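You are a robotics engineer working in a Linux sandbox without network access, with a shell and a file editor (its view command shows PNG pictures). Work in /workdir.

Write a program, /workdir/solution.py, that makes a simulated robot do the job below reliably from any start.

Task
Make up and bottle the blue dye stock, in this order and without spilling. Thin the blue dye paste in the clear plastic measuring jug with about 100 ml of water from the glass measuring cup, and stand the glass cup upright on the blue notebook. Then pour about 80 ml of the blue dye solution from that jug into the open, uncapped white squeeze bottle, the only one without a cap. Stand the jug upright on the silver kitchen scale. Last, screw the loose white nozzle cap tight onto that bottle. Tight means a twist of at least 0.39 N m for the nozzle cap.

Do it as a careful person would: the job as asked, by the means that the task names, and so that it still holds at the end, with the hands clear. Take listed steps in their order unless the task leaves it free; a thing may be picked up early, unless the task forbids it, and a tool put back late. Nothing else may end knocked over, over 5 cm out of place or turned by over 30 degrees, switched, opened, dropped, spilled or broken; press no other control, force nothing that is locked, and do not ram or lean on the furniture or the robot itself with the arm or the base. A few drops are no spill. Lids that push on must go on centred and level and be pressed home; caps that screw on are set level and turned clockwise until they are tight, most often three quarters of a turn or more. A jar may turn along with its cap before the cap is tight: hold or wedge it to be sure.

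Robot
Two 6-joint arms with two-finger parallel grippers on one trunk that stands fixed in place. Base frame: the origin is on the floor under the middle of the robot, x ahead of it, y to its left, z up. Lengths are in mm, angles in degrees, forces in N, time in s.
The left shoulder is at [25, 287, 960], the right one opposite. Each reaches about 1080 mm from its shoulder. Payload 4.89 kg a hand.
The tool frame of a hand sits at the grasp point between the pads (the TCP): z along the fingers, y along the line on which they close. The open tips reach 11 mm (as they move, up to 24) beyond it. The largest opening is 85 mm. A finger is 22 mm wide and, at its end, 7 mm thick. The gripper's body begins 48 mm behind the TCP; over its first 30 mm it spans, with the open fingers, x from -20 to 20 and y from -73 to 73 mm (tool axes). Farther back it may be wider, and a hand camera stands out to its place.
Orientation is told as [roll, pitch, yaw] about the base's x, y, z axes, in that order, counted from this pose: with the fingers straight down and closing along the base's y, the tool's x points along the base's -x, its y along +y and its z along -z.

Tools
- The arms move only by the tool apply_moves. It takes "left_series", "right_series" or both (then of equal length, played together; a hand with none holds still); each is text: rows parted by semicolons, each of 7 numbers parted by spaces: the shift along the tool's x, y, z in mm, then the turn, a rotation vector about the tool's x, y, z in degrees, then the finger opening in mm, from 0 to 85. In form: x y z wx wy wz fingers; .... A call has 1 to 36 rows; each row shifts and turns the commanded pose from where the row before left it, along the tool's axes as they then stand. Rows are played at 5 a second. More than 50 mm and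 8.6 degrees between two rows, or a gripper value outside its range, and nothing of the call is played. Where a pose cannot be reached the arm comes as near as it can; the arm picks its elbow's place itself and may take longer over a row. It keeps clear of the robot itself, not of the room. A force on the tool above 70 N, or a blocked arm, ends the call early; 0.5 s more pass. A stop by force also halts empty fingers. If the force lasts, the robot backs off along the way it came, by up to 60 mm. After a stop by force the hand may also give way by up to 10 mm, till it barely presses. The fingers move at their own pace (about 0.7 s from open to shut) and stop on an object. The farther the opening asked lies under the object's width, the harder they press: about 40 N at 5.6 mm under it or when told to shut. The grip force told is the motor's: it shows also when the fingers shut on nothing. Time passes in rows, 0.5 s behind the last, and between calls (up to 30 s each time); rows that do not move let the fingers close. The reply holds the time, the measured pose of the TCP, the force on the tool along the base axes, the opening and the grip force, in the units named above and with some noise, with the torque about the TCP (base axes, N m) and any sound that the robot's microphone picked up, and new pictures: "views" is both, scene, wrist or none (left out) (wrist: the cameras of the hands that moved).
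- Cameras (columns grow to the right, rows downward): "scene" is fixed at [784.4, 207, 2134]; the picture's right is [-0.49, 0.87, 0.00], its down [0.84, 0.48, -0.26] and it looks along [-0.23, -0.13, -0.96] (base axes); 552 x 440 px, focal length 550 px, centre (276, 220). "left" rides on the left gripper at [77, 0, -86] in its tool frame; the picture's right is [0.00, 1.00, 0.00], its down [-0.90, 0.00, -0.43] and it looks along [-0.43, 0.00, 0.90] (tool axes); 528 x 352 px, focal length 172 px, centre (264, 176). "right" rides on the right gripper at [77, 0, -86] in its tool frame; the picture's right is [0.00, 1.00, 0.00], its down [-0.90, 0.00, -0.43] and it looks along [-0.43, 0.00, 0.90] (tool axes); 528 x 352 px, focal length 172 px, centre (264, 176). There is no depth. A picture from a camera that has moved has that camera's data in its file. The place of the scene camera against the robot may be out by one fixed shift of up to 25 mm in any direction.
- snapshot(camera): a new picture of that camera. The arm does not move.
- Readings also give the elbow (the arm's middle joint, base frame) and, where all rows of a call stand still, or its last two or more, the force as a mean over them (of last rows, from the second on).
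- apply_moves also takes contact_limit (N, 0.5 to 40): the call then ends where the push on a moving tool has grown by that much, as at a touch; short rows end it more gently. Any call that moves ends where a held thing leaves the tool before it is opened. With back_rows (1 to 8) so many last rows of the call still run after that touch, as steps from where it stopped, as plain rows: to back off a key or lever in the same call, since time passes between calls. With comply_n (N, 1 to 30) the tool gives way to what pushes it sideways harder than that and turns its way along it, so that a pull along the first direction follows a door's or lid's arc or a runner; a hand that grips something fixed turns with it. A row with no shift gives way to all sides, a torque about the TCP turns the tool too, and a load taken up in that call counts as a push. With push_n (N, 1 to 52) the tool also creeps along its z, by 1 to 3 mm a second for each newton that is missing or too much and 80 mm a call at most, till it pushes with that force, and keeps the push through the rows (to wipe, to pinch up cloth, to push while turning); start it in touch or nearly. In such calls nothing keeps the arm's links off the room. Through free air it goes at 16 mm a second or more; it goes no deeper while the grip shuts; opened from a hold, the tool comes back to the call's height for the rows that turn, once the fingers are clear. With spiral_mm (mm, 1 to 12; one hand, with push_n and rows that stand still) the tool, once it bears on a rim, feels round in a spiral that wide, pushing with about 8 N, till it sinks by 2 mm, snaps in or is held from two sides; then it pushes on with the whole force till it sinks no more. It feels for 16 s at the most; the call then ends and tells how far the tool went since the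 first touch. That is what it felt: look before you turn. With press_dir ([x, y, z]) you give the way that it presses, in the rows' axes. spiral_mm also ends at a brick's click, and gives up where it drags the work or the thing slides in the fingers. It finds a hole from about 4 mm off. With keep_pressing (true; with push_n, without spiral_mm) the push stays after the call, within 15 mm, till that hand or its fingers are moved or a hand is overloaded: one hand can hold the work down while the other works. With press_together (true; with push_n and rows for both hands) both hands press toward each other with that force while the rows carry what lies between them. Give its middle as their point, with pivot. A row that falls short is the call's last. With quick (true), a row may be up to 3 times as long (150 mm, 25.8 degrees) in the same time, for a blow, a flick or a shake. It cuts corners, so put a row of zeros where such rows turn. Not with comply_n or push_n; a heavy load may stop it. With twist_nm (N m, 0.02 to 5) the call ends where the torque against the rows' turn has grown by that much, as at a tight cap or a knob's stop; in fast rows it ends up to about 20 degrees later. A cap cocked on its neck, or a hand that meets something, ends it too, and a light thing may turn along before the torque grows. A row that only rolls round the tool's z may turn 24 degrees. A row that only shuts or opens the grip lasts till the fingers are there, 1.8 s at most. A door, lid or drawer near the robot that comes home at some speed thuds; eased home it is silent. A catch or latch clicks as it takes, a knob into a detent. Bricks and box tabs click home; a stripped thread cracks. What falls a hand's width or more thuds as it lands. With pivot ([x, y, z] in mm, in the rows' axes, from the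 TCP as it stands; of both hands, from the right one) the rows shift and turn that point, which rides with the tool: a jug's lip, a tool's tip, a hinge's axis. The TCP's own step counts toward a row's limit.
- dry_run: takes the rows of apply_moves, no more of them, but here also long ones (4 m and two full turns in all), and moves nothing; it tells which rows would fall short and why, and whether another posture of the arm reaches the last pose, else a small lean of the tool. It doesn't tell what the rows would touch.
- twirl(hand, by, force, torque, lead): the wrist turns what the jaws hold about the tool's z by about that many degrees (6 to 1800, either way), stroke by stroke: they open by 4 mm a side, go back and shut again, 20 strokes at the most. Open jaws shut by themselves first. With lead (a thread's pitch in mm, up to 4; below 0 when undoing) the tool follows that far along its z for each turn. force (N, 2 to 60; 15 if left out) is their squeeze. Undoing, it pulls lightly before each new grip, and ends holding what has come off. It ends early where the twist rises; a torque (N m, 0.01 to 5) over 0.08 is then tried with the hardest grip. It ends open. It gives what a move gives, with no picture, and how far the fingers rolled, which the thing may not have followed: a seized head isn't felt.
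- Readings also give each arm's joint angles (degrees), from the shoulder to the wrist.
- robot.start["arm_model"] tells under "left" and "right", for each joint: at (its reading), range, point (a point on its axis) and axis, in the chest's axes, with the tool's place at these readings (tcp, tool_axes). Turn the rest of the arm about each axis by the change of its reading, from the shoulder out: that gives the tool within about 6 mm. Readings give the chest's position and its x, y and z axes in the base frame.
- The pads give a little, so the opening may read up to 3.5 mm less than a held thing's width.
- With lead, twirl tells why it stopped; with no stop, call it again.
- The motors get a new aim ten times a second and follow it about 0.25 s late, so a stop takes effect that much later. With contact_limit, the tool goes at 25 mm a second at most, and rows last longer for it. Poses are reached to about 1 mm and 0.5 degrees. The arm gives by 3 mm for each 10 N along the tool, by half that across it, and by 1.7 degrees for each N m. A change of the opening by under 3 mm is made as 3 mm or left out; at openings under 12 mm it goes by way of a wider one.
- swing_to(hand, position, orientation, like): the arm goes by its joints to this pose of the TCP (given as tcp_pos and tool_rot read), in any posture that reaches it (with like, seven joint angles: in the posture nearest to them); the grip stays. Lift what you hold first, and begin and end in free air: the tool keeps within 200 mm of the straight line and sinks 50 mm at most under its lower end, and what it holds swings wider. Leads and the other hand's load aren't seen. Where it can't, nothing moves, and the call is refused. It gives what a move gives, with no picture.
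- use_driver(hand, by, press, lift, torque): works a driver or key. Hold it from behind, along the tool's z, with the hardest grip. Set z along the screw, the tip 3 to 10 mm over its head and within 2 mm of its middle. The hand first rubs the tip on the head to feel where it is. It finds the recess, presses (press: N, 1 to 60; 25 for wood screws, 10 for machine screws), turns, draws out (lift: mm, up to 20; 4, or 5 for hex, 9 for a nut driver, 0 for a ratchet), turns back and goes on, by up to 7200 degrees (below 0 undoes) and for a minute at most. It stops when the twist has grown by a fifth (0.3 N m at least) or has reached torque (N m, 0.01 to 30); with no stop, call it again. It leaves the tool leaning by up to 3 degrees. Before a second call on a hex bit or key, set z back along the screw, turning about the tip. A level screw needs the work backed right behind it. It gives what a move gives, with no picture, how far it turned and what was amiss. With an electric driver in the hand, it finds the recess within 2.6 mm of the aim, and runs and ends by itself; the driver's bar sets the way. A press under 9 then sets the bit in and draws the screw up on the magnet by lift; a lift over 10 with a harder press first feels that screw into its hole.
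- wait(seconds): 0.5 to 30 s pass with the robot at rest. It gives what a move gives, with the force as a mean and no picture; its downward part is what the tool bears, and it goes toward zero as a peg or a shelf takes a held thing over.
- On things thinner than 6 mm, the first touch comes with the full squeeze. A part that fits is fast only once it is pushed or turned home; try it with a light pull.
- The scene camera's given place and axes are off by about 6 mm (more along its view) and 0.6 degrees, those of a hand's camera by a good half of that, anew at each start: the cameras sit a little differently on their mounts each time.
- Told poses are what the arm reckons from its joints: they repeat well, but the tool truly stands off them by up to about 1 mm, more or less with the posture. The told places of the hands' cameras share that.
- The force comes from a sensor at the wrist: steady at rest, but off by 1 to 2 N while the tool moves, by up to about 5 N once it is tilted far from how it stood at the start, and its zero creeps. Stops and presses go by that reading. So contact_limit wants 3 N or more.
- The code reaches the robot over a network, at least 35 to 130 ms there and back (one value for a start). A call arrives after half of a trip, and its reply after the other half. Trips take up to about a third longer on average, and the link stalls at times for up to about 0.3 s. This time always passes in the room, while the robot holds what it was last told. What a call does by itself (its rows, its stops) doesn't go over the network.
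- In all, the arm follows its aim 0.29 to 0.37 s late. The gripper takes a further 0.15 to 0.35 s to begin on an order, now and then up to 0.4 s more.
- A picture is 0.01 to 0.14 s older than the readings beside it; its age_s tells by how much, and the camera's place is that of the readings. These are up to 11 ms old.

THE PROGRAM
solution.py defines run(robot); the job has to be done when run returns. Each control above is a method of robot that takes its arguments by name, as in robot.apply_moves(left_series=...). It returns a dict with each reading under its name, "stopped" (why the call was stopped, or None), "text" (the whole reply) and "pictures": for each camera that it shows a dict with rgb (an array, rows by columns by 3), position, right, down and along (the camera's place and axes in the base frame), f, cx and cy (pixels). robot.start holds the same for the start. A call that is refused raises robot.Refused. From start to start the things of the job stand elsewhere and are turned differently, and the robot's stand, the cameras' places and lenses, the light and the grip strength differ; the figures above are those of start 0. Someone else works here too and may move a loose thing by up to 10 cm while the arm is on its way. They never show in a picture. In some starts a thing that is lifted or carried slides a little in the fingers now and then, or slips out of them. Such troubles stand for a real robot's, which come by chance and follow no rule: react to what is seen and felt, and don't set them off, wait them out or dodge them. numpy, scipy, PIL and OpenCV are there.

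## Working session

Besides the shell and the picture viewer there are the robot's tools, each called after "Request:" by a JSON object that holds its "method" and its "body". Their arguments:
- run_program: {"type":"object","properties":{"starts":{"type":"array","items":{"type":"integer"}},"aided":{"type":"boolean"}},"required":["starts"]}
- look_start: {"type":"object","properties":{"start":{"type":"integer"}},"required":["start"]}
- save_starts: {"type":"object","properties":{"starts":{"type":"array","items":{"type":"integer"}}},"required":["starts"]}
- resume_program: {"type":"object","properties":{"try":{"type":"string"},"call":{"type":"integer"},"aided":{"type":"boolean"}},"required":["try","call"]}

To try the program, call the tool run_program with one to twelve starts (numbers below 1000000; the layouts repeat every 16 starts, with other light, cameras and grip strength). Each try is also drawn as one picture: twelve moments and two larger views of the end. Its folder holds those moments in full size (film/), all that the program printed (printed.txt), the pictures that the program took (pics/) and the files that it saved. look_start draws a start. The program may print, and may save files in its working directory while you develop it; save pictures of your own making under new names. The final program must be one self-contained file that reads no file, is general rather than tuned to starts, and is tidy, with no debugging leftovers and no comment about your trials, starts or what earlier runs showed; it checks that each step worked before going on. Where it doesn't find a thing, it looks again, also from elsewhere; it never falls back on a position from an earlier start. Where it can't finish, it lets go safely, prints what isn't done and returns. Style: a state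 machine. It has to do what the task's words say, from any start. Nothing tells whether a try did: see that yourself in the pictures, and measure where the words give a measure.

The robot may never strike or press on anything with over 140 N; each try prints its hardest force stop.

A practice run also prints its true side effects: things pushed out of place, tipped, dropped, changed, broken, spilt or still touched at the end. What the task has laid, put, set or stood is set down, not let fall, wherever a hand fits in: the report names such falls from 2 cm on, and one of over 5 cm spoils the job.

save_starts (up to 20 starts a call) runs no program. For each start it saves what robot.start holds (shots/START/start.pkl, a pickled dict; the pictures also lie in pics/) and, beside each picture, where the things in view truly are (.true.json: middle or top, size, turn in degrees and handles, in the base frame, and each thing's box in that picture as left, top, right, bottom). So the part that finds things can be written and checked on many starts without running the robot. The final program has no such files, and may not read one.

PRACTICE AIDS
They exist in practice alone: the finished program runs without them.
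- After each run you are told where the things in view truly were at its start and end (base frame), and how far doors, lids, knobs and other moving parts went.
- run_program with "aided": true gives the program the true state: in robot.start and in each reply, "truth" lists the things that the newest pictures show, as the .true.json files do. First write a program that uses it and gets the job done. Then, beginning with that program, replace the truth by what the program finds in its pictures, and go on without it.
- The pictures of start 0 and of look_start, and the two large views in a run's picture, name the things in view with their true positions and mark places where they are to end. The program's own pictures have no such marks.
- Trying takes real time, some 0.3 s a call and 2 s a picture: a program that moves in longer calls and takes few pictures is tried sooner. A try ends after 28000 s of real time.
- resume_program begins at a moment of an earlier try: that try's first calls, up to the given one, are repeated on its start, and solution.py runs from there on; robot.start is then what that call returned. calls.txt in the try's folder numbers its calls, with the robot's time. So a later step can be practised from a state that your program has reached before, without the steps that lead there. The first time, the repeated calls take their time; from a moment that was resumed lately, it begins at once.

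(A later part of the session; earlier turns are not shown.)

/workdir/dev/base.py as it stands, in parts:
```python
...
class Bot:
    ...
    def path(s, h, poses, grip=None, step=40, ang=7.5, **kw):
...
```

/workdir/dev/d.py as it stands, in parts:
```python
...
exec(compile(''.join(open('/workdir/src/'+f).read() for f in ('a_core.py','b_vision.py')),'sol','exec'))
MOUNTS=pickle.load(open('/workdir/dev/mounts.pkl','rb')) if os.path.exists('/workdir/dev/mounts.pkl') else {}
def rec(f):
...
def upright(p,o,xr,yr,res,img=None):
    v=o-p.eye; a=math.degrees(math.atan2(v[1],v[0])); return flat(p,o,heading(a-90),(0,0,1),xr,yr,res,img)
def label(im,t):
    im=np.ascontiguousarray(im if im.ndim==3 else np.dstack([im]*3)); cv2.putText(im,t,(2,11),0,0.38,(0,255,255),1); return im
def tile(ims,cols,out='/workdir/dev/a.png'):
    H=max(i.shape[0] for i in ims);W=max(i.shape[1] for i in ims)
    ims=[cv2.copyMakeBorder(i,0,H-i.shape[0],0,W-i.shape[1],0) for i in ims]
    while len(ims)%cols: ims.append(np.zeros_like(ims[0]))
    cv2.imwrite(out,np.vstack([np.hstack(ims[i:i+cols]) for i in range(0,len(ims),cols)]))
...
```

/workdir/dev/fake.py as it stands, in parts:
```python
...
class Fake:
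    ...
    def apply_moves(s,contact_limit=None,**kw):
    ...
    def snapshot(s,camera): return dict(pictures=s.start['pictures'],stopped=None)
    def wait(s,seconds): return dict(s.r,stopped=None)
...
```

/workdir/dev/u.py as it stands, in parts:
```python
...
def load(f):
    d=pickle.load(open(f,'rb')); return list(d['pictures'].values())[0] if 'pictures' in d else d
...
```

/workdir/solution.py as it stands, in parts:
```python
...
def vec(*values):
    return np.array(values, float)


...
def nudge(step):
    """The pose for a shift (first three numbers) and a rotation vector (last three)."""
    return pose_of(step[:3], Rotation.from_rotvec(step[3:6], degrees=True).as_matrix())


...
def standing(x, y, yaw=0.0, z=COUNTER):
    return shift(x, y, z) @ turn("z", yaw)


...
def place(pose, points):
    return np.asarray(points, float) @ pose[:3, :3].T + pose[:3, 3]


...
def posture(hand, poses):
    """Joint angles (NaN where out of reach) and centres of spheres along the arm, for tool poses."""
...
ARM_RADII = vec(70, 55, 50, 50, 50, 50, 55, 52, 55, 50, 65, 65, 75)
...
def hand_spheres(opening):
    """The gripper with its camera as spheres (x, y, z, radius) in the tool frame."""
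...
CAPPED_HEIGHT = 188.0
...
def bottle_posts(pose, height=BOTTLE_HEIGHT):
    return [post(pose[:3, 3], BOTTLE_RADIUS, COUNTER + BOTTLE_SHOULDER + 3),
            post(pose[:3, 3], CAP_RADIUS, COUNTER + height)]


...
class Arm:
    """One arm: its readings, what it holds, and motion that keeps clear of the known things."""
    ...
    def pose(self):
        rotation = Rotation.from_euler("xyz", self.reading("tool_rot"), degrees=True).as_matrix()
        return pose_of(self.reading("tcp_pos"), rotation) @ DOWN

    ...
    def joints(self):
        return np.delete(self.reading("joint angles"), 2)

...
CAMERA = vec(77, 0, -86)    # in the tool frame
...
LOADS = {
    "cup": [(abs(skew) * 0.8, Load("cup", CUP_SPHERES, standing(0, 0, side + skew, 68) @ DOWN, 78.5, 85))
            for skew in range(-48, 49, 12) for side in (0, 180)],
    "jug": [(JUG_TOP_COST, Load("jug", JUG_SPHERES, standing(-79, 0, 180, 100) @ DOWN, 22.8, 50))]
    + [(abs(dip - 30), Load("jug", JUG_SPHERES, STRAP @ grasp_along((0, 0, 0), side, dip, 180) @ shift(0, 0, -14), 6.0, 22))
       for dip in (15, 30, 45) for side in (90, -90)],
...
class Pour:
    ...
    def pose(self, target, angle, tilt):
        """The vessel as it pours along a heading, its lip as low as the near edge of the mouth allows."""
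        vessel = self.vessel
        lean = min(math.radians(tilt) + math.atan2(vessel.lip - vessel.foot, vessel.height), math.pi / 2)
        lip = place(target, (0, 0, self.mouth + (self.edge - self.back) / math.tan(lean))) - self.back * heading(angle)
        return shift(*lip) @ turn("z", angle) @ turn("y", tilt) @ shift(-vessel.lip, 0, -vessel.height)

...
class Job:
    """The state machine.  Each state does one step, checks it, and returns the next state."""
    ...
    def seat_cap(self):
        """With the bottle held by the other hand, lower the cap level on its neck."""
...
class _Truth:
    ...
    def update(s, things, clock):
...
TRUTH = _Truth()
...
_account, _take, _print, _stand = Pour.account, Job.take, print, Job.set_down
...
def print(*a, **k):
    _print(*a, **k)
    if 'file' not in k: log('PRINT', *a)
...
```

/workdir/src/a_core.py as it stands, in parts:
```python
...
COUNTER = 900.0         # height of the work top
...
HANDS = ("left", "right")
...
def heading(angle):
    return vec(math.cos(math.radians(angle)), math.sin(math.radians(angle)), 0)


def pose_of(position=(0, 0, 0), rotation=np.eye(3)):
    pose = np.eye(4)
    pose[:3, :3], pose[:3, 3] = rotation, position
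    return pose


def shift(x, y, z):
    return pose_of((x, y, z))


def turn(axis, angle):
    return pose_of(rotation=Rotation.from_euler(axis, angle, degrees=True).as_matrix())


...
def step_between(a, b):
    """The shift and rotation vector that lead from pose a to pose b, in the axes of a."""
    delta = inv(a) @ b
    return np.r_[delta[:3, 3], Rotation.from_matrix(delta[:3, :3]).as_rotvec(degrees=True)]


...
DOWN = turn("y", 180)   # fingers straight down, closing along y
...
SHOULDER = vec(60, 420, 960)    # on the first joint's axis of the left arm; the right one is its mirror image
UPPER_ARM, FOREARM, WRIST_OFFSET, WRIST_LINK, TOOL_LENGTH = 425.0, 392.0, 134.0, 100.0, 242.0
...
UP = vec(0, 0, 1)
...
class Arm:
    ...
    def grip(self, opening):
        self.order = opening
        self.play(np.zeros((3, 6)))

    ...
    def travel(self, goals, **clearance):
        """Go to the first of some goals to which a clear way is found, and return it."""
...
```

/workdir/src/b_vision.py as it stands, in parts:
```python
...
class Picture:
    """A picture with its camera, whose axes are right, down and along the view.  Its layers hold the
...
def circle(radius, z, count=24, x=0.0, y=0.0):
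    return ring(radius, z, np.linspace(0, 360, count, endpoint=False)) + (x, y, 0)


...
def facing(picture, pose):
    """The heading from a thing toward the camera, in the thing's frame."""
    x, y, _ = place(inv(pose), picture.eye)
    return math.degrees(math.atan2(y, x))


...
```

```bash
cd /workdir && ls runs/010_start4 | grep -v pkl; sed -n '172,186p' runs/010_start4/calls.txt | cut -c1-330; grep -n -B3 -A3 "fell short" runs/010_start4/log.txt | head -40; echo; sed -n '163,170p' runs/010_start13/calls.txt | cut -c1-400
```

```text
calls.txt
film
film.png
log.txt
pics
printed.txt
solution.py
172 303.9 s snapshot
173 306.9 s apply_moves
174 309.9 s apply_moves
175 311.7 s apply_moves
176 313.7 s apply_moves
177 313.9 s snapshot
178 316.8 s apply_moves
179 318.8 s apply_moves
180 321.9 s apply_moves
181 322.1 s snapshot
182 325.9 s apply_moves
183 333.5 s apply_moves
184 338.1 s apply_moves
185 338.3 s snapshot
186 341.2 s apply_moves
38-  take left cap [8]
39-  grip (37.5, 32.1) (85.3, 0.1)
40-== seat_cap call 180 t 325.9 cpu 11.5
41:PRINT seat_cap: the right arm fell short of its path
42-== recover call 186 t 348.6 cpu 11.9
43-== seat_cap call 187 t 353.4 cpu 12.0
44:PRINT seat_cap: the right arm fell short of its path
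45-== recover call 195 t 367.4 cpu 12.4
46-  grip (37.5, 31.8) (85.3, 0.1)
47:PRINT recover: the right arm fell short of its path
48-== seat_cap call 198 t 377.5 cpu 12.5
49:PRINT seat_cap: the right arm fell short of its path
50-== recover call 206 t 389.3 cpu 13.0
51-  grip (37.5, 32.1) (85.3, 0.1)
52:PRINT recover: the right arm fell short of its path
53-== seat_cap call 209 t 399.3 cpu 13.1
54:PRINT seat_cap: the right arm fell short of its path
55-== give_up call 213 t 409.7 cpu 13.4
56-  call 223 give_up/put_back/set_down/move/follow/play stopped in row 10 (left hand): the force on the tool changed by as much as was asked; the commanded pose now l [] [840.5  79.7 923.3] [ 359.7 -400.  1197.8]
57-PRINT not done: set the cap on the bottle; screw the cap tight

163 291.4 s apply_moves
164 293.6 s apply_moves
165 294.8 s apply_moves
166 294.8 s snapshot
167 296.0 s apply_moves
168 297.2 s apply_moves
169 298.9 s apply_moves
170 300.2 s apply_moves
```

```bash
cd /workdir && ls runs/010_start4/*.pkl | tail -14 && cp runs/010_start4/solution.py solution.py && cat >> solution.py <<'E'

def run(robot):
    import glob
    d = pickle.load(open(glob.glob('/workdir/runs/010_start4/069*.pkl')[0], 'rb'))
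    robot.start = dict(robot.start); robot.start['pictures'] = {h: robot.snapshot(camera=h)['pictures'][h] for h in ('left', 'right', 'scene')}
    job = Job(robot); cell = job.cell
    cell.things.update(d['things']); TRUTH.seen.update(d['truth'])
    jug = vec(50, -50)
    for p in ((902, -31), (917, 86), (907, 269), (964, 171), (978, 62)): cell.others += bottle_posts(standing(*(jug + p)), CAPPED_HEIGHT)
    L = cell.arms['left']; L.load = LOADS['cap'][8][1]; L.order = 0; L.spread = 58
    play = Arm.play
    def play2(self, rows, **o):
        goal = self.pose
        for r in rows: goal = goal @ nudge(r)
        r = play(self, rows, **o); _print(self.hand, len(rows), 'goal', goal[:3, 3].round(), posture(self.hand, goal[None])[0].round(), 'got', self.pose[:3, 3].round(), self.joints.round(), cell.readings['text'][:300] if norm(goal[:3, 3] - self.pose[:3, 3]) > 10 else '')
        return r
    Arm.play = play2
    try: job.seat_cap()
    except Trouble as t: _print(t)
E
```

```text
runs/010_start4/065_right_stand-set_down-regauge.pkl
runs/010_start4/066_right_stand-inspect.pkl
runs/010_start4/067_left_fetch-inspect.pkl
runs/010_start4/068_left_fetch-take-confirm.pkl
runs/010_start4/069_left_fetch-take-regauge.pkl
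runs/010_start4/070_right_seat_cap-inspect.pkl
runs/010_start4/071_right_seat_cap-inspect.pkl
runs/010_start4/072_right_seat_cap-hold_bottle-confirm.pkl
runs/010_start4/073_right_seat_cap-inspect.pkl
runs/010_start4/074_right_seat_cap-hold_bottle-confirm.pkl
runs/010_start4/075_right_seat_cap-inspect.pkl
runs/010_start4/076_left_give_up-put_back-set_down-regauge.pkl
runs/010_start4/077_left_give_up-put_back-set_down-regauge.pkl
runs/010_start4/scale.pkl
```

Request:
{"method": "resume_program", "body": {"try": "010_start4", "call": 180, "aided": true}}

```text
start 4: the program ran to its end; ended at 345 s after 9 calls; force stops 0; side effects: spilled 20 ml or g; bottle open/cap is still touched; something was spilt; picture: runs/011_start4/film.png
truly, at the start (base frame, mm): glass measuring cup middle [698.0, 277.0, 943.0], turned 104.0 degrees; plastic measuring jug middle [615.0, -111.0, 956.0], turned -149.0 degrees; notebook middle [680.0, 430.0, 906.0], turned -90.0 degrees; squeeze bottle middle [749.0, 115.0, 981.0], turned -25.0 degrees; kitchen scale pan top [698.0, -410.0, 918.0], turned -90.0 degrees
truly, at the end (base frame, mm): glass measuring cup middle [680.0, 419.0, 956.0], turned 90.0 degrees; plastic measuring jug middle [702.0, -424.0, 974.0], turned 119.0 degrees; notebook middle [680.0, 430.0, 906.0], turned -90.0 degrees; squeeze bottle middle [749.0, 115.0, 981.0], turned -25.0 degrees; kitchen scale pan top [698.0, -410.0, 918.0], turned -90.0 degrees; nozzle cap middle [360.0, 399.0, 1196.0], turned 150.0 degrees; blue-handled spoon middle [612.0, 105.0, 906.0], turned 73.0 degrees; teaspoon measure middle [682.0, -35.0, 902.0], turned 97.0 degrees; ringed tablespoon measure middle [648.0, -56.0, 905.0], turned 166.0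 degrees; dye jar lid middle [852.0, 250.0, 951.0], turned -34.0 degrees; spoon ring middle [703.0, -58.0, 912.0], turned to -0.1 degrees (shut -40.0, open 40.0); eighth-teaspoon measure middle [753.0, -40.0, 903.0], turned to -0.0 degrees (shut -70.0, open 70.0); dye jar middle [852.0, 250.0, 927.0], turned -34.0 degrees; dye jar lid middle [876.0, 327.0, 951.0], turned -26.0 degrees; half-teaspoon measure middle [761.0, -113.0, 902.0], turned 40.0 degrees; dye jar middle [876.0, 327.0, 927.0], turned -26.0 degrees
truly, parts that move: near side box flap turns from -178 (shut) to 20 (open) degrees: 0 at the start, 0 to 0 on the way, 0 at the end; kitchen scale tare button slides from 0 (shut) to 2 (open) mm: -0 at the start, -0 to -0 on the way, -0 at the end; eighth-teaspoon measure turns from -70 (shut) to 70 (open) degrees: -0 at the start, -0 to -0 on the way, -0 at the end; propping box flap turns from -200 (shut) to 0 (open) degrees: 0 at the start, 0 to 0 on the way, 0 at the end; dial turns from 0 (shut) to 355 (open) degrees: 0 at the start, 0 to 0 on the way, 0 at the end; top tool chest drawer slides from 0 (shut) to 475 (open) mm: 0 at the start, 0 to 0 on the way, 0 at the end; spoon ring turns from -40 (shut) to 40 (open) degrees: -0.1 at the start, -0.1 to -0.1 on the way, -0.1 at the end
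left 11 goal [ 752.   32. 1088.] [[ 20.  44.  36.  80.  90. 113.]] got [ 751.   31. 1087.] [ 20.  44.  37.  81.  90. 113.] 
left 34 goal [ 360.  400. 1200.] [[-23. -29. 103.  74.  90. -23.]] got [ 360.  399. 1202.] [-22. -29. 102.  73.  90. -22.] 
right 19 goal [ 710.   48. 1105.] [[ 26.  47.  29.  76.  90. 146.]] got [ 712.   48. 1107.] [ 26.  47.  28.  75.  90. 146.] 
right 9 goal [ 574.  139. 1106.] [[ 43.  52.  19.  59. 107. 124.]] got [ 574.  138. 1106.] [ 42.  51.  20.  60. 107. 124.] 
right 13 goal [ 681.  140. 1019.] [[ 47.  49.  68. 158. 146.  44.]] got [ 663.  139. 1033.] [ 47.  47.  62. 127. 146.  68.] clock: 345.1
left_tcp_pos: [360.5, 399.3, 1202.2]
left_tool_rot: [0.1, 0.1, 0.0]
left_wrist_force: [-0.4, 0.2, 0.7]
left_wrist_torque: [-0.04, -0.03, -0.02]
left_grip_width: 37.5
left_finger_force: 31.7
left_joint angles: [-22.4, -28.9, 0.0, 102.2, 73.3, 90.1, -22.4]
left_elbow: [-127.0, 335.0, 1332
the right arm fell short of its path
```

```bash
cd /workdir && python3 - <<'E'
s=open('solution.py').read()
s=s.replace("        r = play(self, rows, **o); _print(","        if len(rows) == 13:\n            rr = robot.dry_run(right_series='; '.join(' '.join(f'{v:.3f}' for v in (*row, 85)) for row in rows)); _print({k: v for k, v in rr.items() if k != 'pictures'})\n        r = play(self, rows, **o); _print(").replace("cell.readings['text'][:300]","cell.readings['text'][-700:]")
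open('solution.py','w').write(s)
E
```

```text
(no output)
```

Request:
{"method": "resume_program", "body": {"try": "010_start4", "call": 180}}

```text
start 4: the program ran to its end; ended at 345 s after 10 calls; force stops 0; side effects: spilled 20 ml or g; bottle open/cap is still touched; something was spilt; picture: runs/012_start4/film.png
truly, at the start (base frame, mm): glass measuring cup middle [698.0, 277.0, 943.0], turned 104.0 degrees; plastic measuring jug middle [615.0, -111.0, 956.0], turned -149.0 degrees; notebook middle [680.0, 430.0, 906.0], turned -90.0 degrees; squeeze bottle middle [749.0, 115.0, 981.0], turned -25.0 degrees; kitchen scale pan top [698.0, -410.0, 918.0], turned -90.0 degrees
truly, at the end (base frame, mm): glass measuring cup middle [680.0, 419.0, 956.0], turned 90.0 degrees; plastic measuring jug middle [702.0, -424.0, 974.0], turned 119.0 degrees; notebook middle [680.0, 430.0, 906.0], turned -90.0 degrees; squeeze bottle middle [749.0, 115.0, 981.0], turned -25.0 degrees; kitchen scale pan top [698.0, -410.0, 918.0], turned -90.0 degrees; nozzle cap middle [359.0, 399.0, 1195.0], turned 150.0 degrees; blue-handled spoon middle [612.0, 105.0, 906.0], turned 73.0 degrees; teaspoon measure middle [682.0, -35.0, 902.0], turned 97.0 degrees; ringed tablespoon measure middle [648.0, -56.0, 905.0], turned 166.0 degrees; dye jar lid middle [852.0, 250.0, 951.0], turned -34.0 degrees; spoon ring middle [703.0, -58.0, 912.0], turned to -0.1 degrees (shut -40.0, open 40.0); eighth-teaspoon measure middle [753.0, -40.0, 903.0], turned to -0.0 degrees (shut -70.0, open 70.0); dye jar middle [852.0, 250.0, 927.0], turned -34.0 degrees; dye jar lid middle [876.0, 327.0, 951.0], turned -26.0 degrees; half-teaspoon measure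 middle [761.0, -113.0, 902.0], turned 40.0 degrees; dye jar middle [876.0, 327.0, 927.0], turned -26.0 degrees
truly, parts that move: eighth-teaspoon measure turns from -70 (shut) to 70 (open) degrees: -0 at the start, -0 to -0 on the way, -0 at the end; spoon ring turns from -40 (shut) to 40 (open) degrees: -0.1 at the start, -0.1 to -0.1 on the way, -0.1 at the end; kitchen scale tare button slides from 0 (shut) to 2 (open) mm: -0 at the start, -0 to -0 on the way, -0 at the end
left 11 goal [ 752.   32. 1088.] [[ 20.  44.  36.  80.  90. 113.]] got [ 751.   31. 1087.] [ 20.  44.  37.  81.  90. 113.] 
left 34 goal [ 360.  400. 1200.] [[-23. -29. 103.  74.  90. -23.]] got [ 359.  399. 1201.] [-23. -30. 103.  74.  90. -22.] 
right 19 goal [ 710.   48. 1105.] [[ 26.  47.  29.  76.  90. 146.]] got [ 711.   48. 1108.] [ 26.  47.  28.  75.  90. 146.] 
right 9 goal [ 574.  138. 1106.] [[ 43.  52.  19.  60. 107. 124.]] got [ 574.  138. 1106.] [ 42.  52.  19.  60. 107. 124.] 
{'stopped': None, 'text': "right hand would fall short: row 11, 12, 13 (row 11: the arm would meet the robot's body; short by 10.0 mm and 6.0 degrees; no clear posture reaches the last pose from here; it does with the tool turned by [-1.0, 12.0, -10.0] degrees about the base axes)", 'right hand would fall short': "row 11, 12, 13 (row 11: the arm would meet the robot's body; short by 10.0 mm and 6.0 degrees; no clear posture reaches the last pose from here; it does with the tool turned by [-1.0, 12.0, -10.0] degrees about the base axes)"}
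right 13 goal [ 681.  140. 1019.] [[ 47.  49.  68. 158. 146.  44.]] got [ 663.  140. 1034.] [ 48.  47.  61. 127. 146.  68.] int angles: [-22.5, -29.5, 0.0, 102.8, 73.9, 89.9, -22.5]
left_elbow: [-130.1, 333.1, 1330.0]
right_tcp_pos: [663.2, 140.0, 1033.5]
right_tool_rot: [0.3, -57.6, -30.5]
right_wrist_force: [-0.9, -0.3, 1.4]
right_wrist_torque: [0.09, 0.1, 0.04]
right_grip_width: 85.3
right_finger_force: 0.1
right_joint angles: [47.5, 46.6, 0.0, 61.4, 126.8, 145.5, 67.8]
right_elbow: [263.9, -188.0, 1251.9]
right hand out of reach, approached as far as the arm can: row 11 (row 11: the arm would meet the robot's body; short by 10.0 mm and 6.0 degrees)
right joints allow a turn about the tool's z of: [100.0, -240.0]
chest position: [-0.2, 0.1, 960.0]
chest axes: [[1.0, 0.0, 0.0], [0.0, 1.0, 0.0], [0.0, 0.0, 1.0]]
the right arm fell short of its path
```

```bash
cd /workdir && cat src/a_core.py > solution.py && cat >> solution.py <<'E'

import pickle
def fk(hand, j):
    pan, lift, bend = -math.radians(j[0]), math.radians(j[1]), math.radians(j[2]); pitch = math.radians(j[1] + j[2] - j[3])
    out = vec(math.cos(pan), math.sin(pan), 0); across = np.cross(UP, out)
    end = UPPER_ARM * (math.sin(lift) * out + math.cos(lift) * UP) + FOREARM * (math.sin(lift + bend) * out + math.cos(lift + bend) * UP)
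    link = math.cos(pitch) * out - math.sin(pitch) * UP
    wrist = end - WRIST_OFFSET * across + WRIST_LINK * link
    d = -math.sin(pitch) * out - math.cos(pitch) * UP
    z = -math.cos(math.radians(j[4])) * across + math.sin(math.radians(j[4])) * d
    x = -math.cos(math.radians(j[5])) * link + math.sin(math.radians(j[5])) * np.cross(z, link)
    side = vec(1, 1 if hand == 'left' else -1, 1)
    x, z, p = x * side, z * side, (wrist + TOOL_LENGTH * z + SHOULDER) * side
    return pose_of(p, np.column_stack([x, np.cross(z, x), z]))
class C: pass
def run(robot):
    cell = C(); cell.readings = dict(robot.start); rng = np.random.default_rng(0); out = []
    for hand in HANDS:
        arm = Arm(cell, hand); j0 = arm.joints
        print(hand, j0, posture(hand, fk(hand, j0)[None])[0].round(1), (fk(hand, j0)[:3, 3] - arm.pose[:3, 3]).round(1))
        for k in range(150):
            mid = vec(-35, 5, 75, 80, 90, rng.uniform(-165, 165))
            goal = mid.copy(); goal[3] = rng.uniform(-55, 262); goal[4] = rng.uniform(16, 164)
            v = (goal - mid)[3:5]; s = min((262 - 80 if v[0] > 0 else 135) / abs(v[0]), 74 / abs(v[1])); goal[3:5] = mid[3:5] + s * v
            J = np.vstack([np.linspace(j0, mid, 7)[1:], np.linspace(mid, goal, 31)[1:]])
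            P = [arm.pose] + [fk(hand, j) for j in J]
            rows = '; '.join(' '.join(f'{v:.3f}' for v in (*step_between(a, b), 85)) for a, b in zip(P, P[1:]))
            try: r = robot.dry_run(**{hand + '_series': rows})
            except robot.Refused as e: r = dict(text='REFUSED ' + str(e))
            out.append((hand, J, r['text'], [k for k in r if k != 'text']))
    pickle.dump(out, open('dry.pkl', 'wb'))
E
```

```text
(no output)
```

Request:
{"method": "run_program", "body": {"starts": [0], "aided": true}}

```text
start 0: the program ran to its end; ended at 23 s after 300 calls; force stops 0; side effects: none; picture: runs/013_start0/film.png
truly, at the start (base frame, mm): glass measuring cup middle [675.0, 285.0, 943.0], turned -177.0 degrees; plastic measuring jug middle [565.0, -61.0, 956.0], turned -149.0 degrees; notebook middle [606.0, 467.0, 906.0], turned 51.0 degrees; squeeze bottle middle [718.0, 93.0, 981.0], turned -86.0 degrees; kitchen scale pan top [648.0, -360.0, 918.0], turned -90.0 degrees
truly, at the end (base frame, mm): glass measuring cup middle [675.0, 285.0, 943.0], turned -177.0 degrees; plastic measuring jug middle [565.0, -61.0, 956.0], turned -149.0 degrees; notebook middle [606.0, 467.0, 906.0], turned 51.0 degrees; squeeze bottle middle [718.0, 93.0, 981.0], turned -86.0 degrees; kitchen scale pan top [648.0, -360.0, 918.0], turned -90.0 degrees
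left [ 14.7 -15.8  71.5  55.9  90.   14.7] [[ 14.7 -15.8  71.5  55.9  90.   14.7]] [-0.3  0.2  0.7]
right [28.2 -2.8 65.9 63.1 90.  28.2] [[28.2 -2.8 65.9 63.1 90.  28.2]] [-0.4 -0.1 -0.1]
```

```bash
cd /workdir && cp solution.py dev/dryprog.py && cat > /tmp/dry.py <<'E'
import sys,re; sys.path.insert(0,'/workdir/dev')
from d import *
src=open('/workdir/dev/dryprog.py').read(); exec(src[src.index('def fk'):src.index('class C')])
D=pickle.load(open('/workdir/runs/013_start0/dry.pkl','rb'))
print(Counter(re.sub(r'[-\d.,]+','',t)[:130] for h,J,t,k in D).most_common(12)); print(Counter(tuple(k) for h,J,t,k in D))
def selfgap(h,j):
    T=fk(h,j); S=hand_spheres(85); C=place(T,S[:,:3]); L=posture(h,T[None])[1][0]
    G=norm(C[:,None]-L[None,:7],axis=2)-S[:,3:]-ARM_RADII[:7]; i=np.unravel_index(np.nanargmin(G),G.shape); return G[i],i
R=[]
for h,J,t,k in D:
    m=re.search(r'\(row (\d+): ([^;]*)',t)
    if m:
        n=int(m[1])-1; R.append((h,J[n],m[2],selfgap(h,J[n-1])[0],*selfgap(h,J[n])))
    else: R.append((h,J[-1],'ok',min(selfgap(h,j)[0] for j in J[10:]),0,0))
for r in sorted(R,key=lambda r:(r[2],r[1][3])):
    if r[2]!='ok': print(r[0][0],r[1][3:].round(),r[2][-12:],'%.0f %.0f'%r[3:5],tuple(map(int,r[5])))
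print(sorted(round(r[3]) for r in R if r[2]=='ok')[:40])
E
python3 /tmp/dry.py | cut -c1-900 | awk 'NR<3||NR%2==0||/^\[/' | head -90
```

```text
[('every row is in reach', 222), ("right hand would fall short: row        (row : the arm would meet the robot's body; short by  mm and  degrees; no clear posture re", 6), ("right hand would fall short: row             (row : the arm would meet the robot's body; short by  mm and  degrees; no clear postu", 5), ("left hand would fall short: row            (row : the arm would meet the robot's body; short by  mm and  degrees; another posture ", 4), ("left hand would fall short: row       (row : the arm would meet the robot's body; short by  mm and  degrees; no clear posture reac", 4), ("left hand would fall short: row        (row : the arm would meet the robot's body; short by  mm and  degrees; no clear posture rea", 4), ("left hand would fall short: row         (row : the arm would meet the robot's body; short by  mm and  degrees; no clear posture re", 3), ("left hand would fall short: row
Counter({('stopped', 'every row is in reach', 'truth', 'pictures'): 222, ('stopped', 'left hand would fall short', 'truth', 'pictures'): 39, ('stopped', 'right hand would fall short', 'truth', 'pictures'): 39})
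l [-20. 157.   8.] robot's body -64 -70 (0, 5)
r [-19. 116. -23.] robot's body -32 -32 (0, 4)
r [-16. 144.   4.] robot's body -39 -45 (0, 5)
l [ -10.  152. -157.] robot's body 5 0 (2, 5)
l [-10. 116. 129.] robot's body 13 1 (14, 2)
l [-10. 129. 151.] robot's body 4 -13 (15, 3)
l [-10. 112.  19.] robot's body -2 -15 (31, 3)
l [ -7. 139. 146.] robot's body -3 -16 (17, 3)
r [ -6. 121. -64.] robot's body -10 -16 (0, 5)
r [ -6. 124. 114.] robot's body -5 -19 (8, 3)
r [ -6. 131. -48.] robot's body -31 -37 (0, 5)
r [ -6. 135.  21.] robot's body -16 -24 (0, 4)
l [  -1.  129. -141.] robot's body 2 -5 (11, 4)
r [ -1. 117.  82.] robot's body 1 -12 (10, 3)
l [ -1. 164. -34.] robot's body -45 -45 (0, 6)
l [  9. 134.  50.] robot's body 10 3 (33, 5)
l [ 19. 157. -63.] robot's body -14 -13 (0, 6)
l [  22.  142. -120.] robot's body 15 10 (12, 5)
r [ 28. 149.  50.] robot's body 11 7 (26, 6)
r [ 42. 154.  88.] robot's body 10 6 (12, 6)
l [ 66. 152.  41.] robot's body 8 4 (33, 6)
l [ 75. 164. 106.] robot's body 4 -0 (19, 6)
r [ 83. 154.  84.] robot's body 8 4 (12, 6)
r [ 91. 149.  68.] robot's body 12 7 (12, 6)
r [ 95. 149.  72.] robot's body 13 8 (12, 6)
l [100. 152.  84.] robot's body 13 8 (19, 6)
r [114. 149.  34.] robot's body 13 10 (26, 6)
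r [117. 149.  76.] robot's body 14 9 (12, 6)
l [ 124.  149. -108.] robot's body 13 8 (26, 6)
l [ 138.  147. -130.] robot's body 16 11 (12, 6)
l [167. 149.  64.] robot's body 11 7 (19, 6)
l [184. 149.  67.] robot's body 12 7 (19, 6)
l [ 219.  159. -160.] robot's body 11 10 (12, 5)
r [ 229.  154. -143.] robot's body 5 3 (19, 6)
l [238. 159.  -5.] robot's body -28 -33 (0, 6)
l [ 250.  146. -137.] robot's body 16 10 (26, 5)
r [256. 145.  37.] robot's body 14 4 (12, 5)
r [262. 161. -48.] robot's body -47 -53 (1, 5)
r [ 262.  141. -163.] robot's body 14 7 (19, 5)
[-52, -50, -48, -48, -47, -46, -41, -39, -39, -38, -35, -34, -32, -32, -29, -28, -25, -24, -22, -19, -16, -15, -14, -12, -10, -5, -4, -4, -3, 5, 5, 7, 9, 9, 9, 10, 11, 11, 13, 13]
```

```bash
cd /workdir && cat >> /tmp/dry.py <<'E'
print('GRID j5 ->', list(range(80,151,10)))
for a in (-40,-30,-20,-10,0,10,20,30,40,60,200,220,230,240,250,260):
    print('GRID',a,[round(min(selfgap('left',vec(-35,5,75,a,b,c))[0] for c in range(-165,166,15))) for b in range(80,151,10)])
E
python3 /tmp/dry.py | grep GRID
```

```text
GRID j5 -> [80, 90, 100, 110, 120, 130, 140, 150]
GRID -40 [5, -21, -38, -62, -62, -54, -69, -66]
GRID -30 [3, -18, -39, -59, -54, -57, -72, -68]
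GRID -20 [11, -8, -34, -51, -49, -60, -69, -71]
GRID -10 [23, -2, -23, -38, -41, -48, -58, -63]
GRID 0 [33, 11, -9, -22, -29, -40, -51, -55]
GRID 10 [47, 25, 7, -6, -14, -30, -40, -44]
GRID 20 [58, 41, 25, 11, -4, -19, -29, -33]
GRID 30 [58, 58, 42, 24, 6, -8, -18, -33]
GRID 40 [58, 58, 52, 34, 17, 3, -16, -33]
GRID 60 [58, 58, 59, 45, 24, 3, -16, -33]
GRID 200 [58, 58, 59, 45, 24, 3, -16, -33]
GRID 220 [49, 49, 50, 45, 24, 3, -16, -33]
GRID 230 [44, 44, 45, 45, 24, 3, -16, -33]
GRID 240 [39, 40, 40, 41, 24, 3, -16, -33]
GRID 250 [36, 37, 37, 38, 24, 3, -16, -35]
GRID 260 [34, 34, 35, 35, 21, -2, -24, -43]
```

```bash
cd /workdir && grep -n "call 1[68][72]" runs/010_start13/log.txt | cut -c1-300; ls runs/010_start13/*.pkl | sed -n '59,66p'; cat src/a_core.py > solution.py && cat >> solution.py <<'E'

def run(robot):
    def show(t, r): print(t, r['left_tcp_pos'], r['left_wrist_force'], r['left_wrist_torque'], r['left_joint angles'], r['stopped'])
    show('start', robot.wait(seconds=0.5))
    for lim, step in ((4, 8), (6, 8), (4, 3)):
        p0 = robot.wait(seconds=0.5)['left_tcp_pos']
        r = robot.apply_moves(left_series='; '.join([f'0 0 {step} 0 0 0 58'] * int(32 / step)), contact_limit=lim); show((lim, step), r)
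        r = robot.wait(seconds=0.5); show('rest', r)
        r = robot.apply_moves(left_series=f"0 0 {r['left_tcp_pos'][2] - p0[2]} 0 0 0 58; 0 0 0 0 0 0 58"); show('back', r)
    robot.snapshot(camera='left'); robot.snapshot(camera='scene')
E
```

```text
32:  call 167 fetch/take/move/follow/play stopped in row 5 (left hand): the force on the tool changed by as much as was asked; the commanded pose now li [] [839.9  80.5 956.6] [ 360.1 -401.5 1199.7]
37:  call 182 fetch/take/move/follow/play stopped in row 5 (left hand): the force on the tool changed by as much as was asked; the commanded pose now li [] [839.5  80.3 957.2] [ 360.1 -401.5 1199.7]
runs/010_start13/059_right_stand-set_down-regauge.pkl
runs/010_start13/060_right_stand-inspect.pkl
runs/010_start13/061_left_fetch-inspect.pkl
runs/010_start13/062_left_fetch-take-confirm.pkl
runs/010_start13/063_left_fetch-inspect.pkl
runs/010_start13/064_left_fetch-take-confirm.pkl
runs/010_start13/065_left_fetch-inspect.pkl
runs/010_start13/066_left_fetch-take-confirm.pkl
```

Request:
{"method": "resume_program", "body": {"try": "010_start13", "call": 168}}

```text
start 13: the program ran to its end; ended at 313 s after 15 calls; force stops 0; side effects: spilled 17 ml or g; something was spilt; picture: runs/014_start13/film.png
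truly, at the start (base frame, mm): glass measuring cup middle [746.0, 287.0, 943.0], turned -2.0 degrees; plastic measuring jug middle [615.0, -111.0, 956.0], turned -149.0 degrees; notebook middle [703.0, 460.0, 906.0], turned -168.0 degrees; squeeze bottle middle [769.0, 96.0, 981.0], turned -114.0 degrees; kitchen scale pan top [698.0, -410.0, 918.0], turned -90.0 degrees
truly, at the end (base frame, mm): glass measuring cup middle [703.0, 446.0, 956.0], turned 89.0 degrees; plastic measuring jug middle [714.0, -416.0, 974.0], turned 161.0 degrees; notebook middle [703.0, 460.0, 906.0], turned -168.0 degrees; squeeze bottle middle [769.0, 96.0, 981.0], turned -114.0 degrees; kitchen scale pan top [698.0, -410.0, 918.0], turned -90.0 degrees; nozzle cap middle [840.0, 80.0, 917.0], turned -90.0 degrees; squeeze bottle middle [967.0, 36.0, 981.0], turned 51.0 degrees; eighth-teaspoon measure middle [753.0, -40.0, 903.0], turned to -0.0 degrees (shut -70.0, open 70.0); nozzle cap middle [967.0, 36.0, 1068.0], turned 51.0 degrees; dye jar lid middle [852.0, 250.0, 951.0], turned -34.0 degrees; dye jar middle [852.0, 250.0, 927.0], turned -34.0 degrees; squeeze bottle middle [1014.0, 121.0, 981.0], turned 4.0 degrees; squeeze bottle middle [957.0, 219.0, 981.0], turned -90.0 degrees; squeeze bottle middle [952.0, -81.0, 981.0], turned -168.0 degrees; teaspoon measure middle [682.0, -35.0, 902.0], turned 97.0 degrees; squeeze bottle middle [1028.0, 13.0, 981.0], turned 98.0 degrees
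truly, parts that move: upper box flap turns from -30 (shut) to 168 (open) degrees: 0 at the start, 0 to 0 on the way, 0 at the end; near side box flap turns from -178 (shut) to 20 (open) degrees: 0 at the start, 0 to 0 on the way, 0 at the end; kitchen scale tare button slides from 0 (shut) to 2 (open) mm: -0 at the start, -0 to -0 on the way, -0 at the end; eighth-teaspoon measure turns from -70 (shut) to 70 (open) degrees: -0 at the start, -0 to -0 on the way, -0 at the end; propping box flap turns from -200 (shut) to 0 (open) degrees: 0 at the start, 0 to 0 on the way, 0 at the end; dial turns from 0 (shut) to 355 (open) degrees: 0 at the start, 0 to 0 on the way, 0 at the end; top tool chest drawer slides from 0 (shut) to 475 (open) mm: 0 at the start, 0 to 0 on the way, 0 at the end
start [840.1, 80.5, 968.9] [-0.3, 0.7, -0.5] [-0.12, -0.04, 0.0] [14.4, 55.0, 0.0, 34.0, 89.0, 89.9, 149.7] None
(4, 8) [839.7, 80.6, 957.0] [0.6, 0.8, 0.8] [-0.06, 0.1, -0.01] [14.4, 55.2, 0.0, 35.3, 90.2, 90.0, 149.7] stopped in row 3 (left hand): the force on the tool changed by as much as was asked; the commanded pose now lies on the row's line, as far along as the tool got
rest [839.9, 79.9, 957.5] [0.6, 0.5, 0.5] [-0.04, 0.1, -0.02] [14.5, 54.8, 0.0, 36.0, 91.0, 90.1, 149.2] None
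back [840.0, 80.3, 968.8] [-0.2, -0.2, -0.2] [0.04, -0.04, -0.01] [14.5, 54.7, 0.0, 34.7, 89.7, 90.1, 149.2] None
(6, 8) [839.4, 80.3, 957.2] [0.9, 0.5, 1.2] [-0.02, 0.18, -0.01] [14.5, 54.9, 0.0, 35.8, 90.6, 90.1, 149.2] stopped in row 3 (left hand): the force on the tool changed by as much as was asked; the commanded pose now lies on the row's line, as far along as the tool got
rest [839.6, 80.2, 957.4] [0.9, 0.3, 1.3] [0.01, 0.18, -0.01] [14.5, 54.8, 0.0, 36.0, 90.9, 90.1, 149.2] None
back [839.4, 80.3, 968.6] [0.1, 0.5, -0.5] [-0.07, 0.02, -0.01] [14.5, 54.6, 0.0, 34.9, 89.8, 90.1, 149.2] None
(4, 3) [839.9, 80.5, 957.2] [0.5, 0.9, 0.6] [-0.09, 0.08, -0.01] [14.5, 54.9, 0.0, 35.9, 90.9, 90.1, 149.2] stopped in row 7 (left hand): the force on the tool changed by as much as was asked; the commanded pose now lies on the row's line, as far along as the tool got
rest [839.9, 80.5, 957.4] [-0.1, 0.3, 0.4] [-0.02, 0.0, 0.0] [14.5, 54.8, 0.0, 36.0, 91.0, 90.1, 149.2] None
back [840.1, 80.0, 968.4] [-0.1, 0.1, -0.4] [-0.02, -0.01, -0.01] [14.5, 54.7, 0.0, 34.6, 89.6, 90.1, 149.2] None
```

```bash
cd /workdir && cat src/a_core.py src/b_vision.py > solution.py && cat >> solution.py <<'E'

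import pickle
class C:
    def obstacles(self, ignore=()): return []
    def call(self, m, **k):
        r = getattr(self.robot, m)(**k); self.readings.update(r); return r
def run(robot):
    cell = C(); cell.robot = robot; cell.readings = dict(robot.start); cell.arms = {h: Arm(cell, h) for h in HANDS}
    L, R = cell.arms['left'], cell.arms['right']; out = []
    L.grip(58)
    R.travel([shift(520, -130, 1290) @ turn('z', 90) @ turn('y', 90) @ turn('z', 180)], floor=COUNTER + 200)
    for yaw in range(-135, 180, 45):
        try: L.travel([standing(520, 60, yaw, 1255) @ DOWN], floor=COUNTER + 200)
        except Trouble as t: print(yaw, t); continue
        out.append((robot.snapshot(camera='right')['pictures']['right'], L.pose, R.pose))
    pickle.dump(out, open('hand.pkl', 'wb'))
E
```

```text
(no output)
```

Request:
{"method": "run_program", "body": {"starts": [4], "aided": true}}

```text
start 4: the program crashed; ended at 2 s after 1 calls; force stops 0; side effects: none; picture: runs/015_start4/film.png
truly, at the start (base frame, mm): glass measuring cup middle [698.0, 277.0, 943.0], turned 104.0 degrees; plastic measuring jug middle [615.0, -111.0, 956.0], turned -149.0 degrees; notebook middle [680.0, 430.0, 906.0], turned -90.0 degrees; squeeze bottle middle [749.0, 115.0, 981.0], turned -25.0 degrees; kitchen scale pan top [698.0, -410.0, 918.0], turned -90.0 degrees
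truly, at the end (base frame, mm): glass measuring cup middle [698.0, 277.0, 943.0], turned 104.0 degrees; plastic measuring jug middle [615.0, -111.0, 956.0], turned -149.0 degrees; notebook middle [680.0, 430.0, 906.0], turned -90.0 degrees; squeeze bottle middle [749.0, 115.0, 981.0], turned -25.0 degrees; kitchen scale pan top [698.0, -410.0, 918.0], turned -90.0 degrees
Traceback (most recent call last):
  File "solution.py", line 834, in run
    R.travel([shift(520, -130, 1290) @ turn('z', 90) @ turn('y', 90) @ turn('z', 180)], floor=COUNTER + 200)
    ~~~~~~~~^^^^^^^^^^^^^^^^^^^^^^^^^^^^^^^^^^^^^^^^^^^^^^^^^^^^^^^^^^^^^^^^^^^^^^^^^^^^^^^^^^^^^^^^^^^^^^^^
  File "solution.py", line 491, in travel
    raise Trouble(f"no clear way for the {self.hand} arm")
<run_path>.Trouble: no clear way for the right arm
```

```bash
cd /workdir && python3 - <<'E'
s=open('solution.py').read()
s=s.replace("R.travel([shift(520, -130, 1290) @ turn('z', 90) @ turn('y', 90) @ turn('z', 180)], floor=COUNTER + 200)",
"L.travel([standing(560, 130, 0, 1190) @ DOWN], floor=COUNTER + 200); R.travel([shift(560, 130, 1290) @ turn('z', 35) @ turn('y', 90) @ shift(0, 0, -240) @ turn('z', r) @ shift(*-CAMERA) for r in (0, 180, 90, -90)], floor=COUNTER + 200)").replace("standing(520, 60, yaw, 1255)","standing(560, 130, yaw, 1190)")
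open('solution.py','w').write(s)
E
```

```text
(no output)
```

Request:
{"method": "run_program", "body": {"starts": [4], "aided": true}}

```text
start 4: the program ran to its end; ended at 30 s after 17 calls; force stops 0; side effects: none; picture: runs/016_start4/film.png
truly, at the start (base frame, mm): glass measuring cup middle [698.0, 277.0, 943.0], turned 104.0 degrees; plastic measuring jug middle [615.0, -111.0, 956.0], turned -149.0 degrees; notebook middle [680.0, 430.0, 906.0], turned -90.0 degrees; squeeze bottle middle [749.0, 115.0, 981.0], turned -25.0 degrees; kitchen scale pan top [698.0, -410.0, 918.0], turned -90.0 degrees
truly, at the end (base frame, mm): glass measuring cup middle [698.0, 277.0, 943.0], turned 104.0 degrees; plastic measuring jug middle [615.0, -111.0, 956.0], turned -149.0 degrees; notebook middle [680.0, 430.0, 906.0], turned -90.0 degrees; squeeze bottle middle [749.0, 115.0, 981.0], turned -25.0 degrees; kitchen scale pan top [698.0, -410.0, 918.0], turned -90.0 degrees; blue-handled spoon middle [612.0, 105.0, 906.0], turned 73.0 degrees; ringed tablespoon measure middle [648.0, -56.0, 905.0], turned 166.0 degrees; teaspoon measure middle [682.0, -35.0, 902.0], turned 97.0 degrees; eighth-teaspoon measure middle [753.0, -40.0, 903.0], turned to -0.0 degrees (shut -70.0, open 70.0); dye jar lid middle [852.0, 250.0, 951.0], turned -34.0 degrees; nozzle cap middle [840.0, 80.0, 917.0], turned -90.0 degrees; dye jar middle [852.0, 250.0, 927.0], turned -34.0 degrees; nozzle tip cover middle [957.0, 219.0, 1080.0], turned -90.0 degrees; nozzle cap middle [957.0, 219.0, 1068.0], turned -90.0 degrees; half-teaspoon measure middle [761.0, -113.0, 902.0], turned 40.0 degrees; nozzle cap middle [967.0, 36.0, 1068.0], turned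 51.0 degrees
truly, parts that move: eighth-teaspoon measure turns from -70 (shut) to 70 (open) degrees: -0 at the start, -0 to -0 on the way, -0 at the end
```

```bash
cd /workdir && cat > /tmp/hand.py <<'E'
import sys; sys.path.insert(0,'/workdir/dev')
from d import *
ims=[]
for shot,L,R in pickle.load(open('/workdir/runs/016_start4/hand.pkl','rb')):
    p=Picture(shot,R@MOUNTS['010_start4','right']); p.rgb=np.float32(shot['rgb'])**0.6*255**0.4
    o=L[:3,3]; im=upright(p,o,(-130,130),(-30,290),0.7).copy()
    v=o-p.eye; a=math.degrees(math.atan2(v[1],v[0])); ex=heading(a-90); n=heading(a)
    S=hand_spheres(58)
    for c,r in zip(place(L,S[:,:3]),S[:,3]):
        k=((o-p.eye)@n)/((c-p.eye)@n); q=p.eye+k*(c-p.eye)-o
        cv2.circle(im,(int((q@ex+130)/0.7),int((290-q[2])/0.7)),int(r*k/0.7),(0,255,0),1)
    ims.append(label(im,'view from tool az %.0f'%facing(p,L)))
tile(ims,4)
E
python3 /tmp/hand.py
```

```text
(no output)
```

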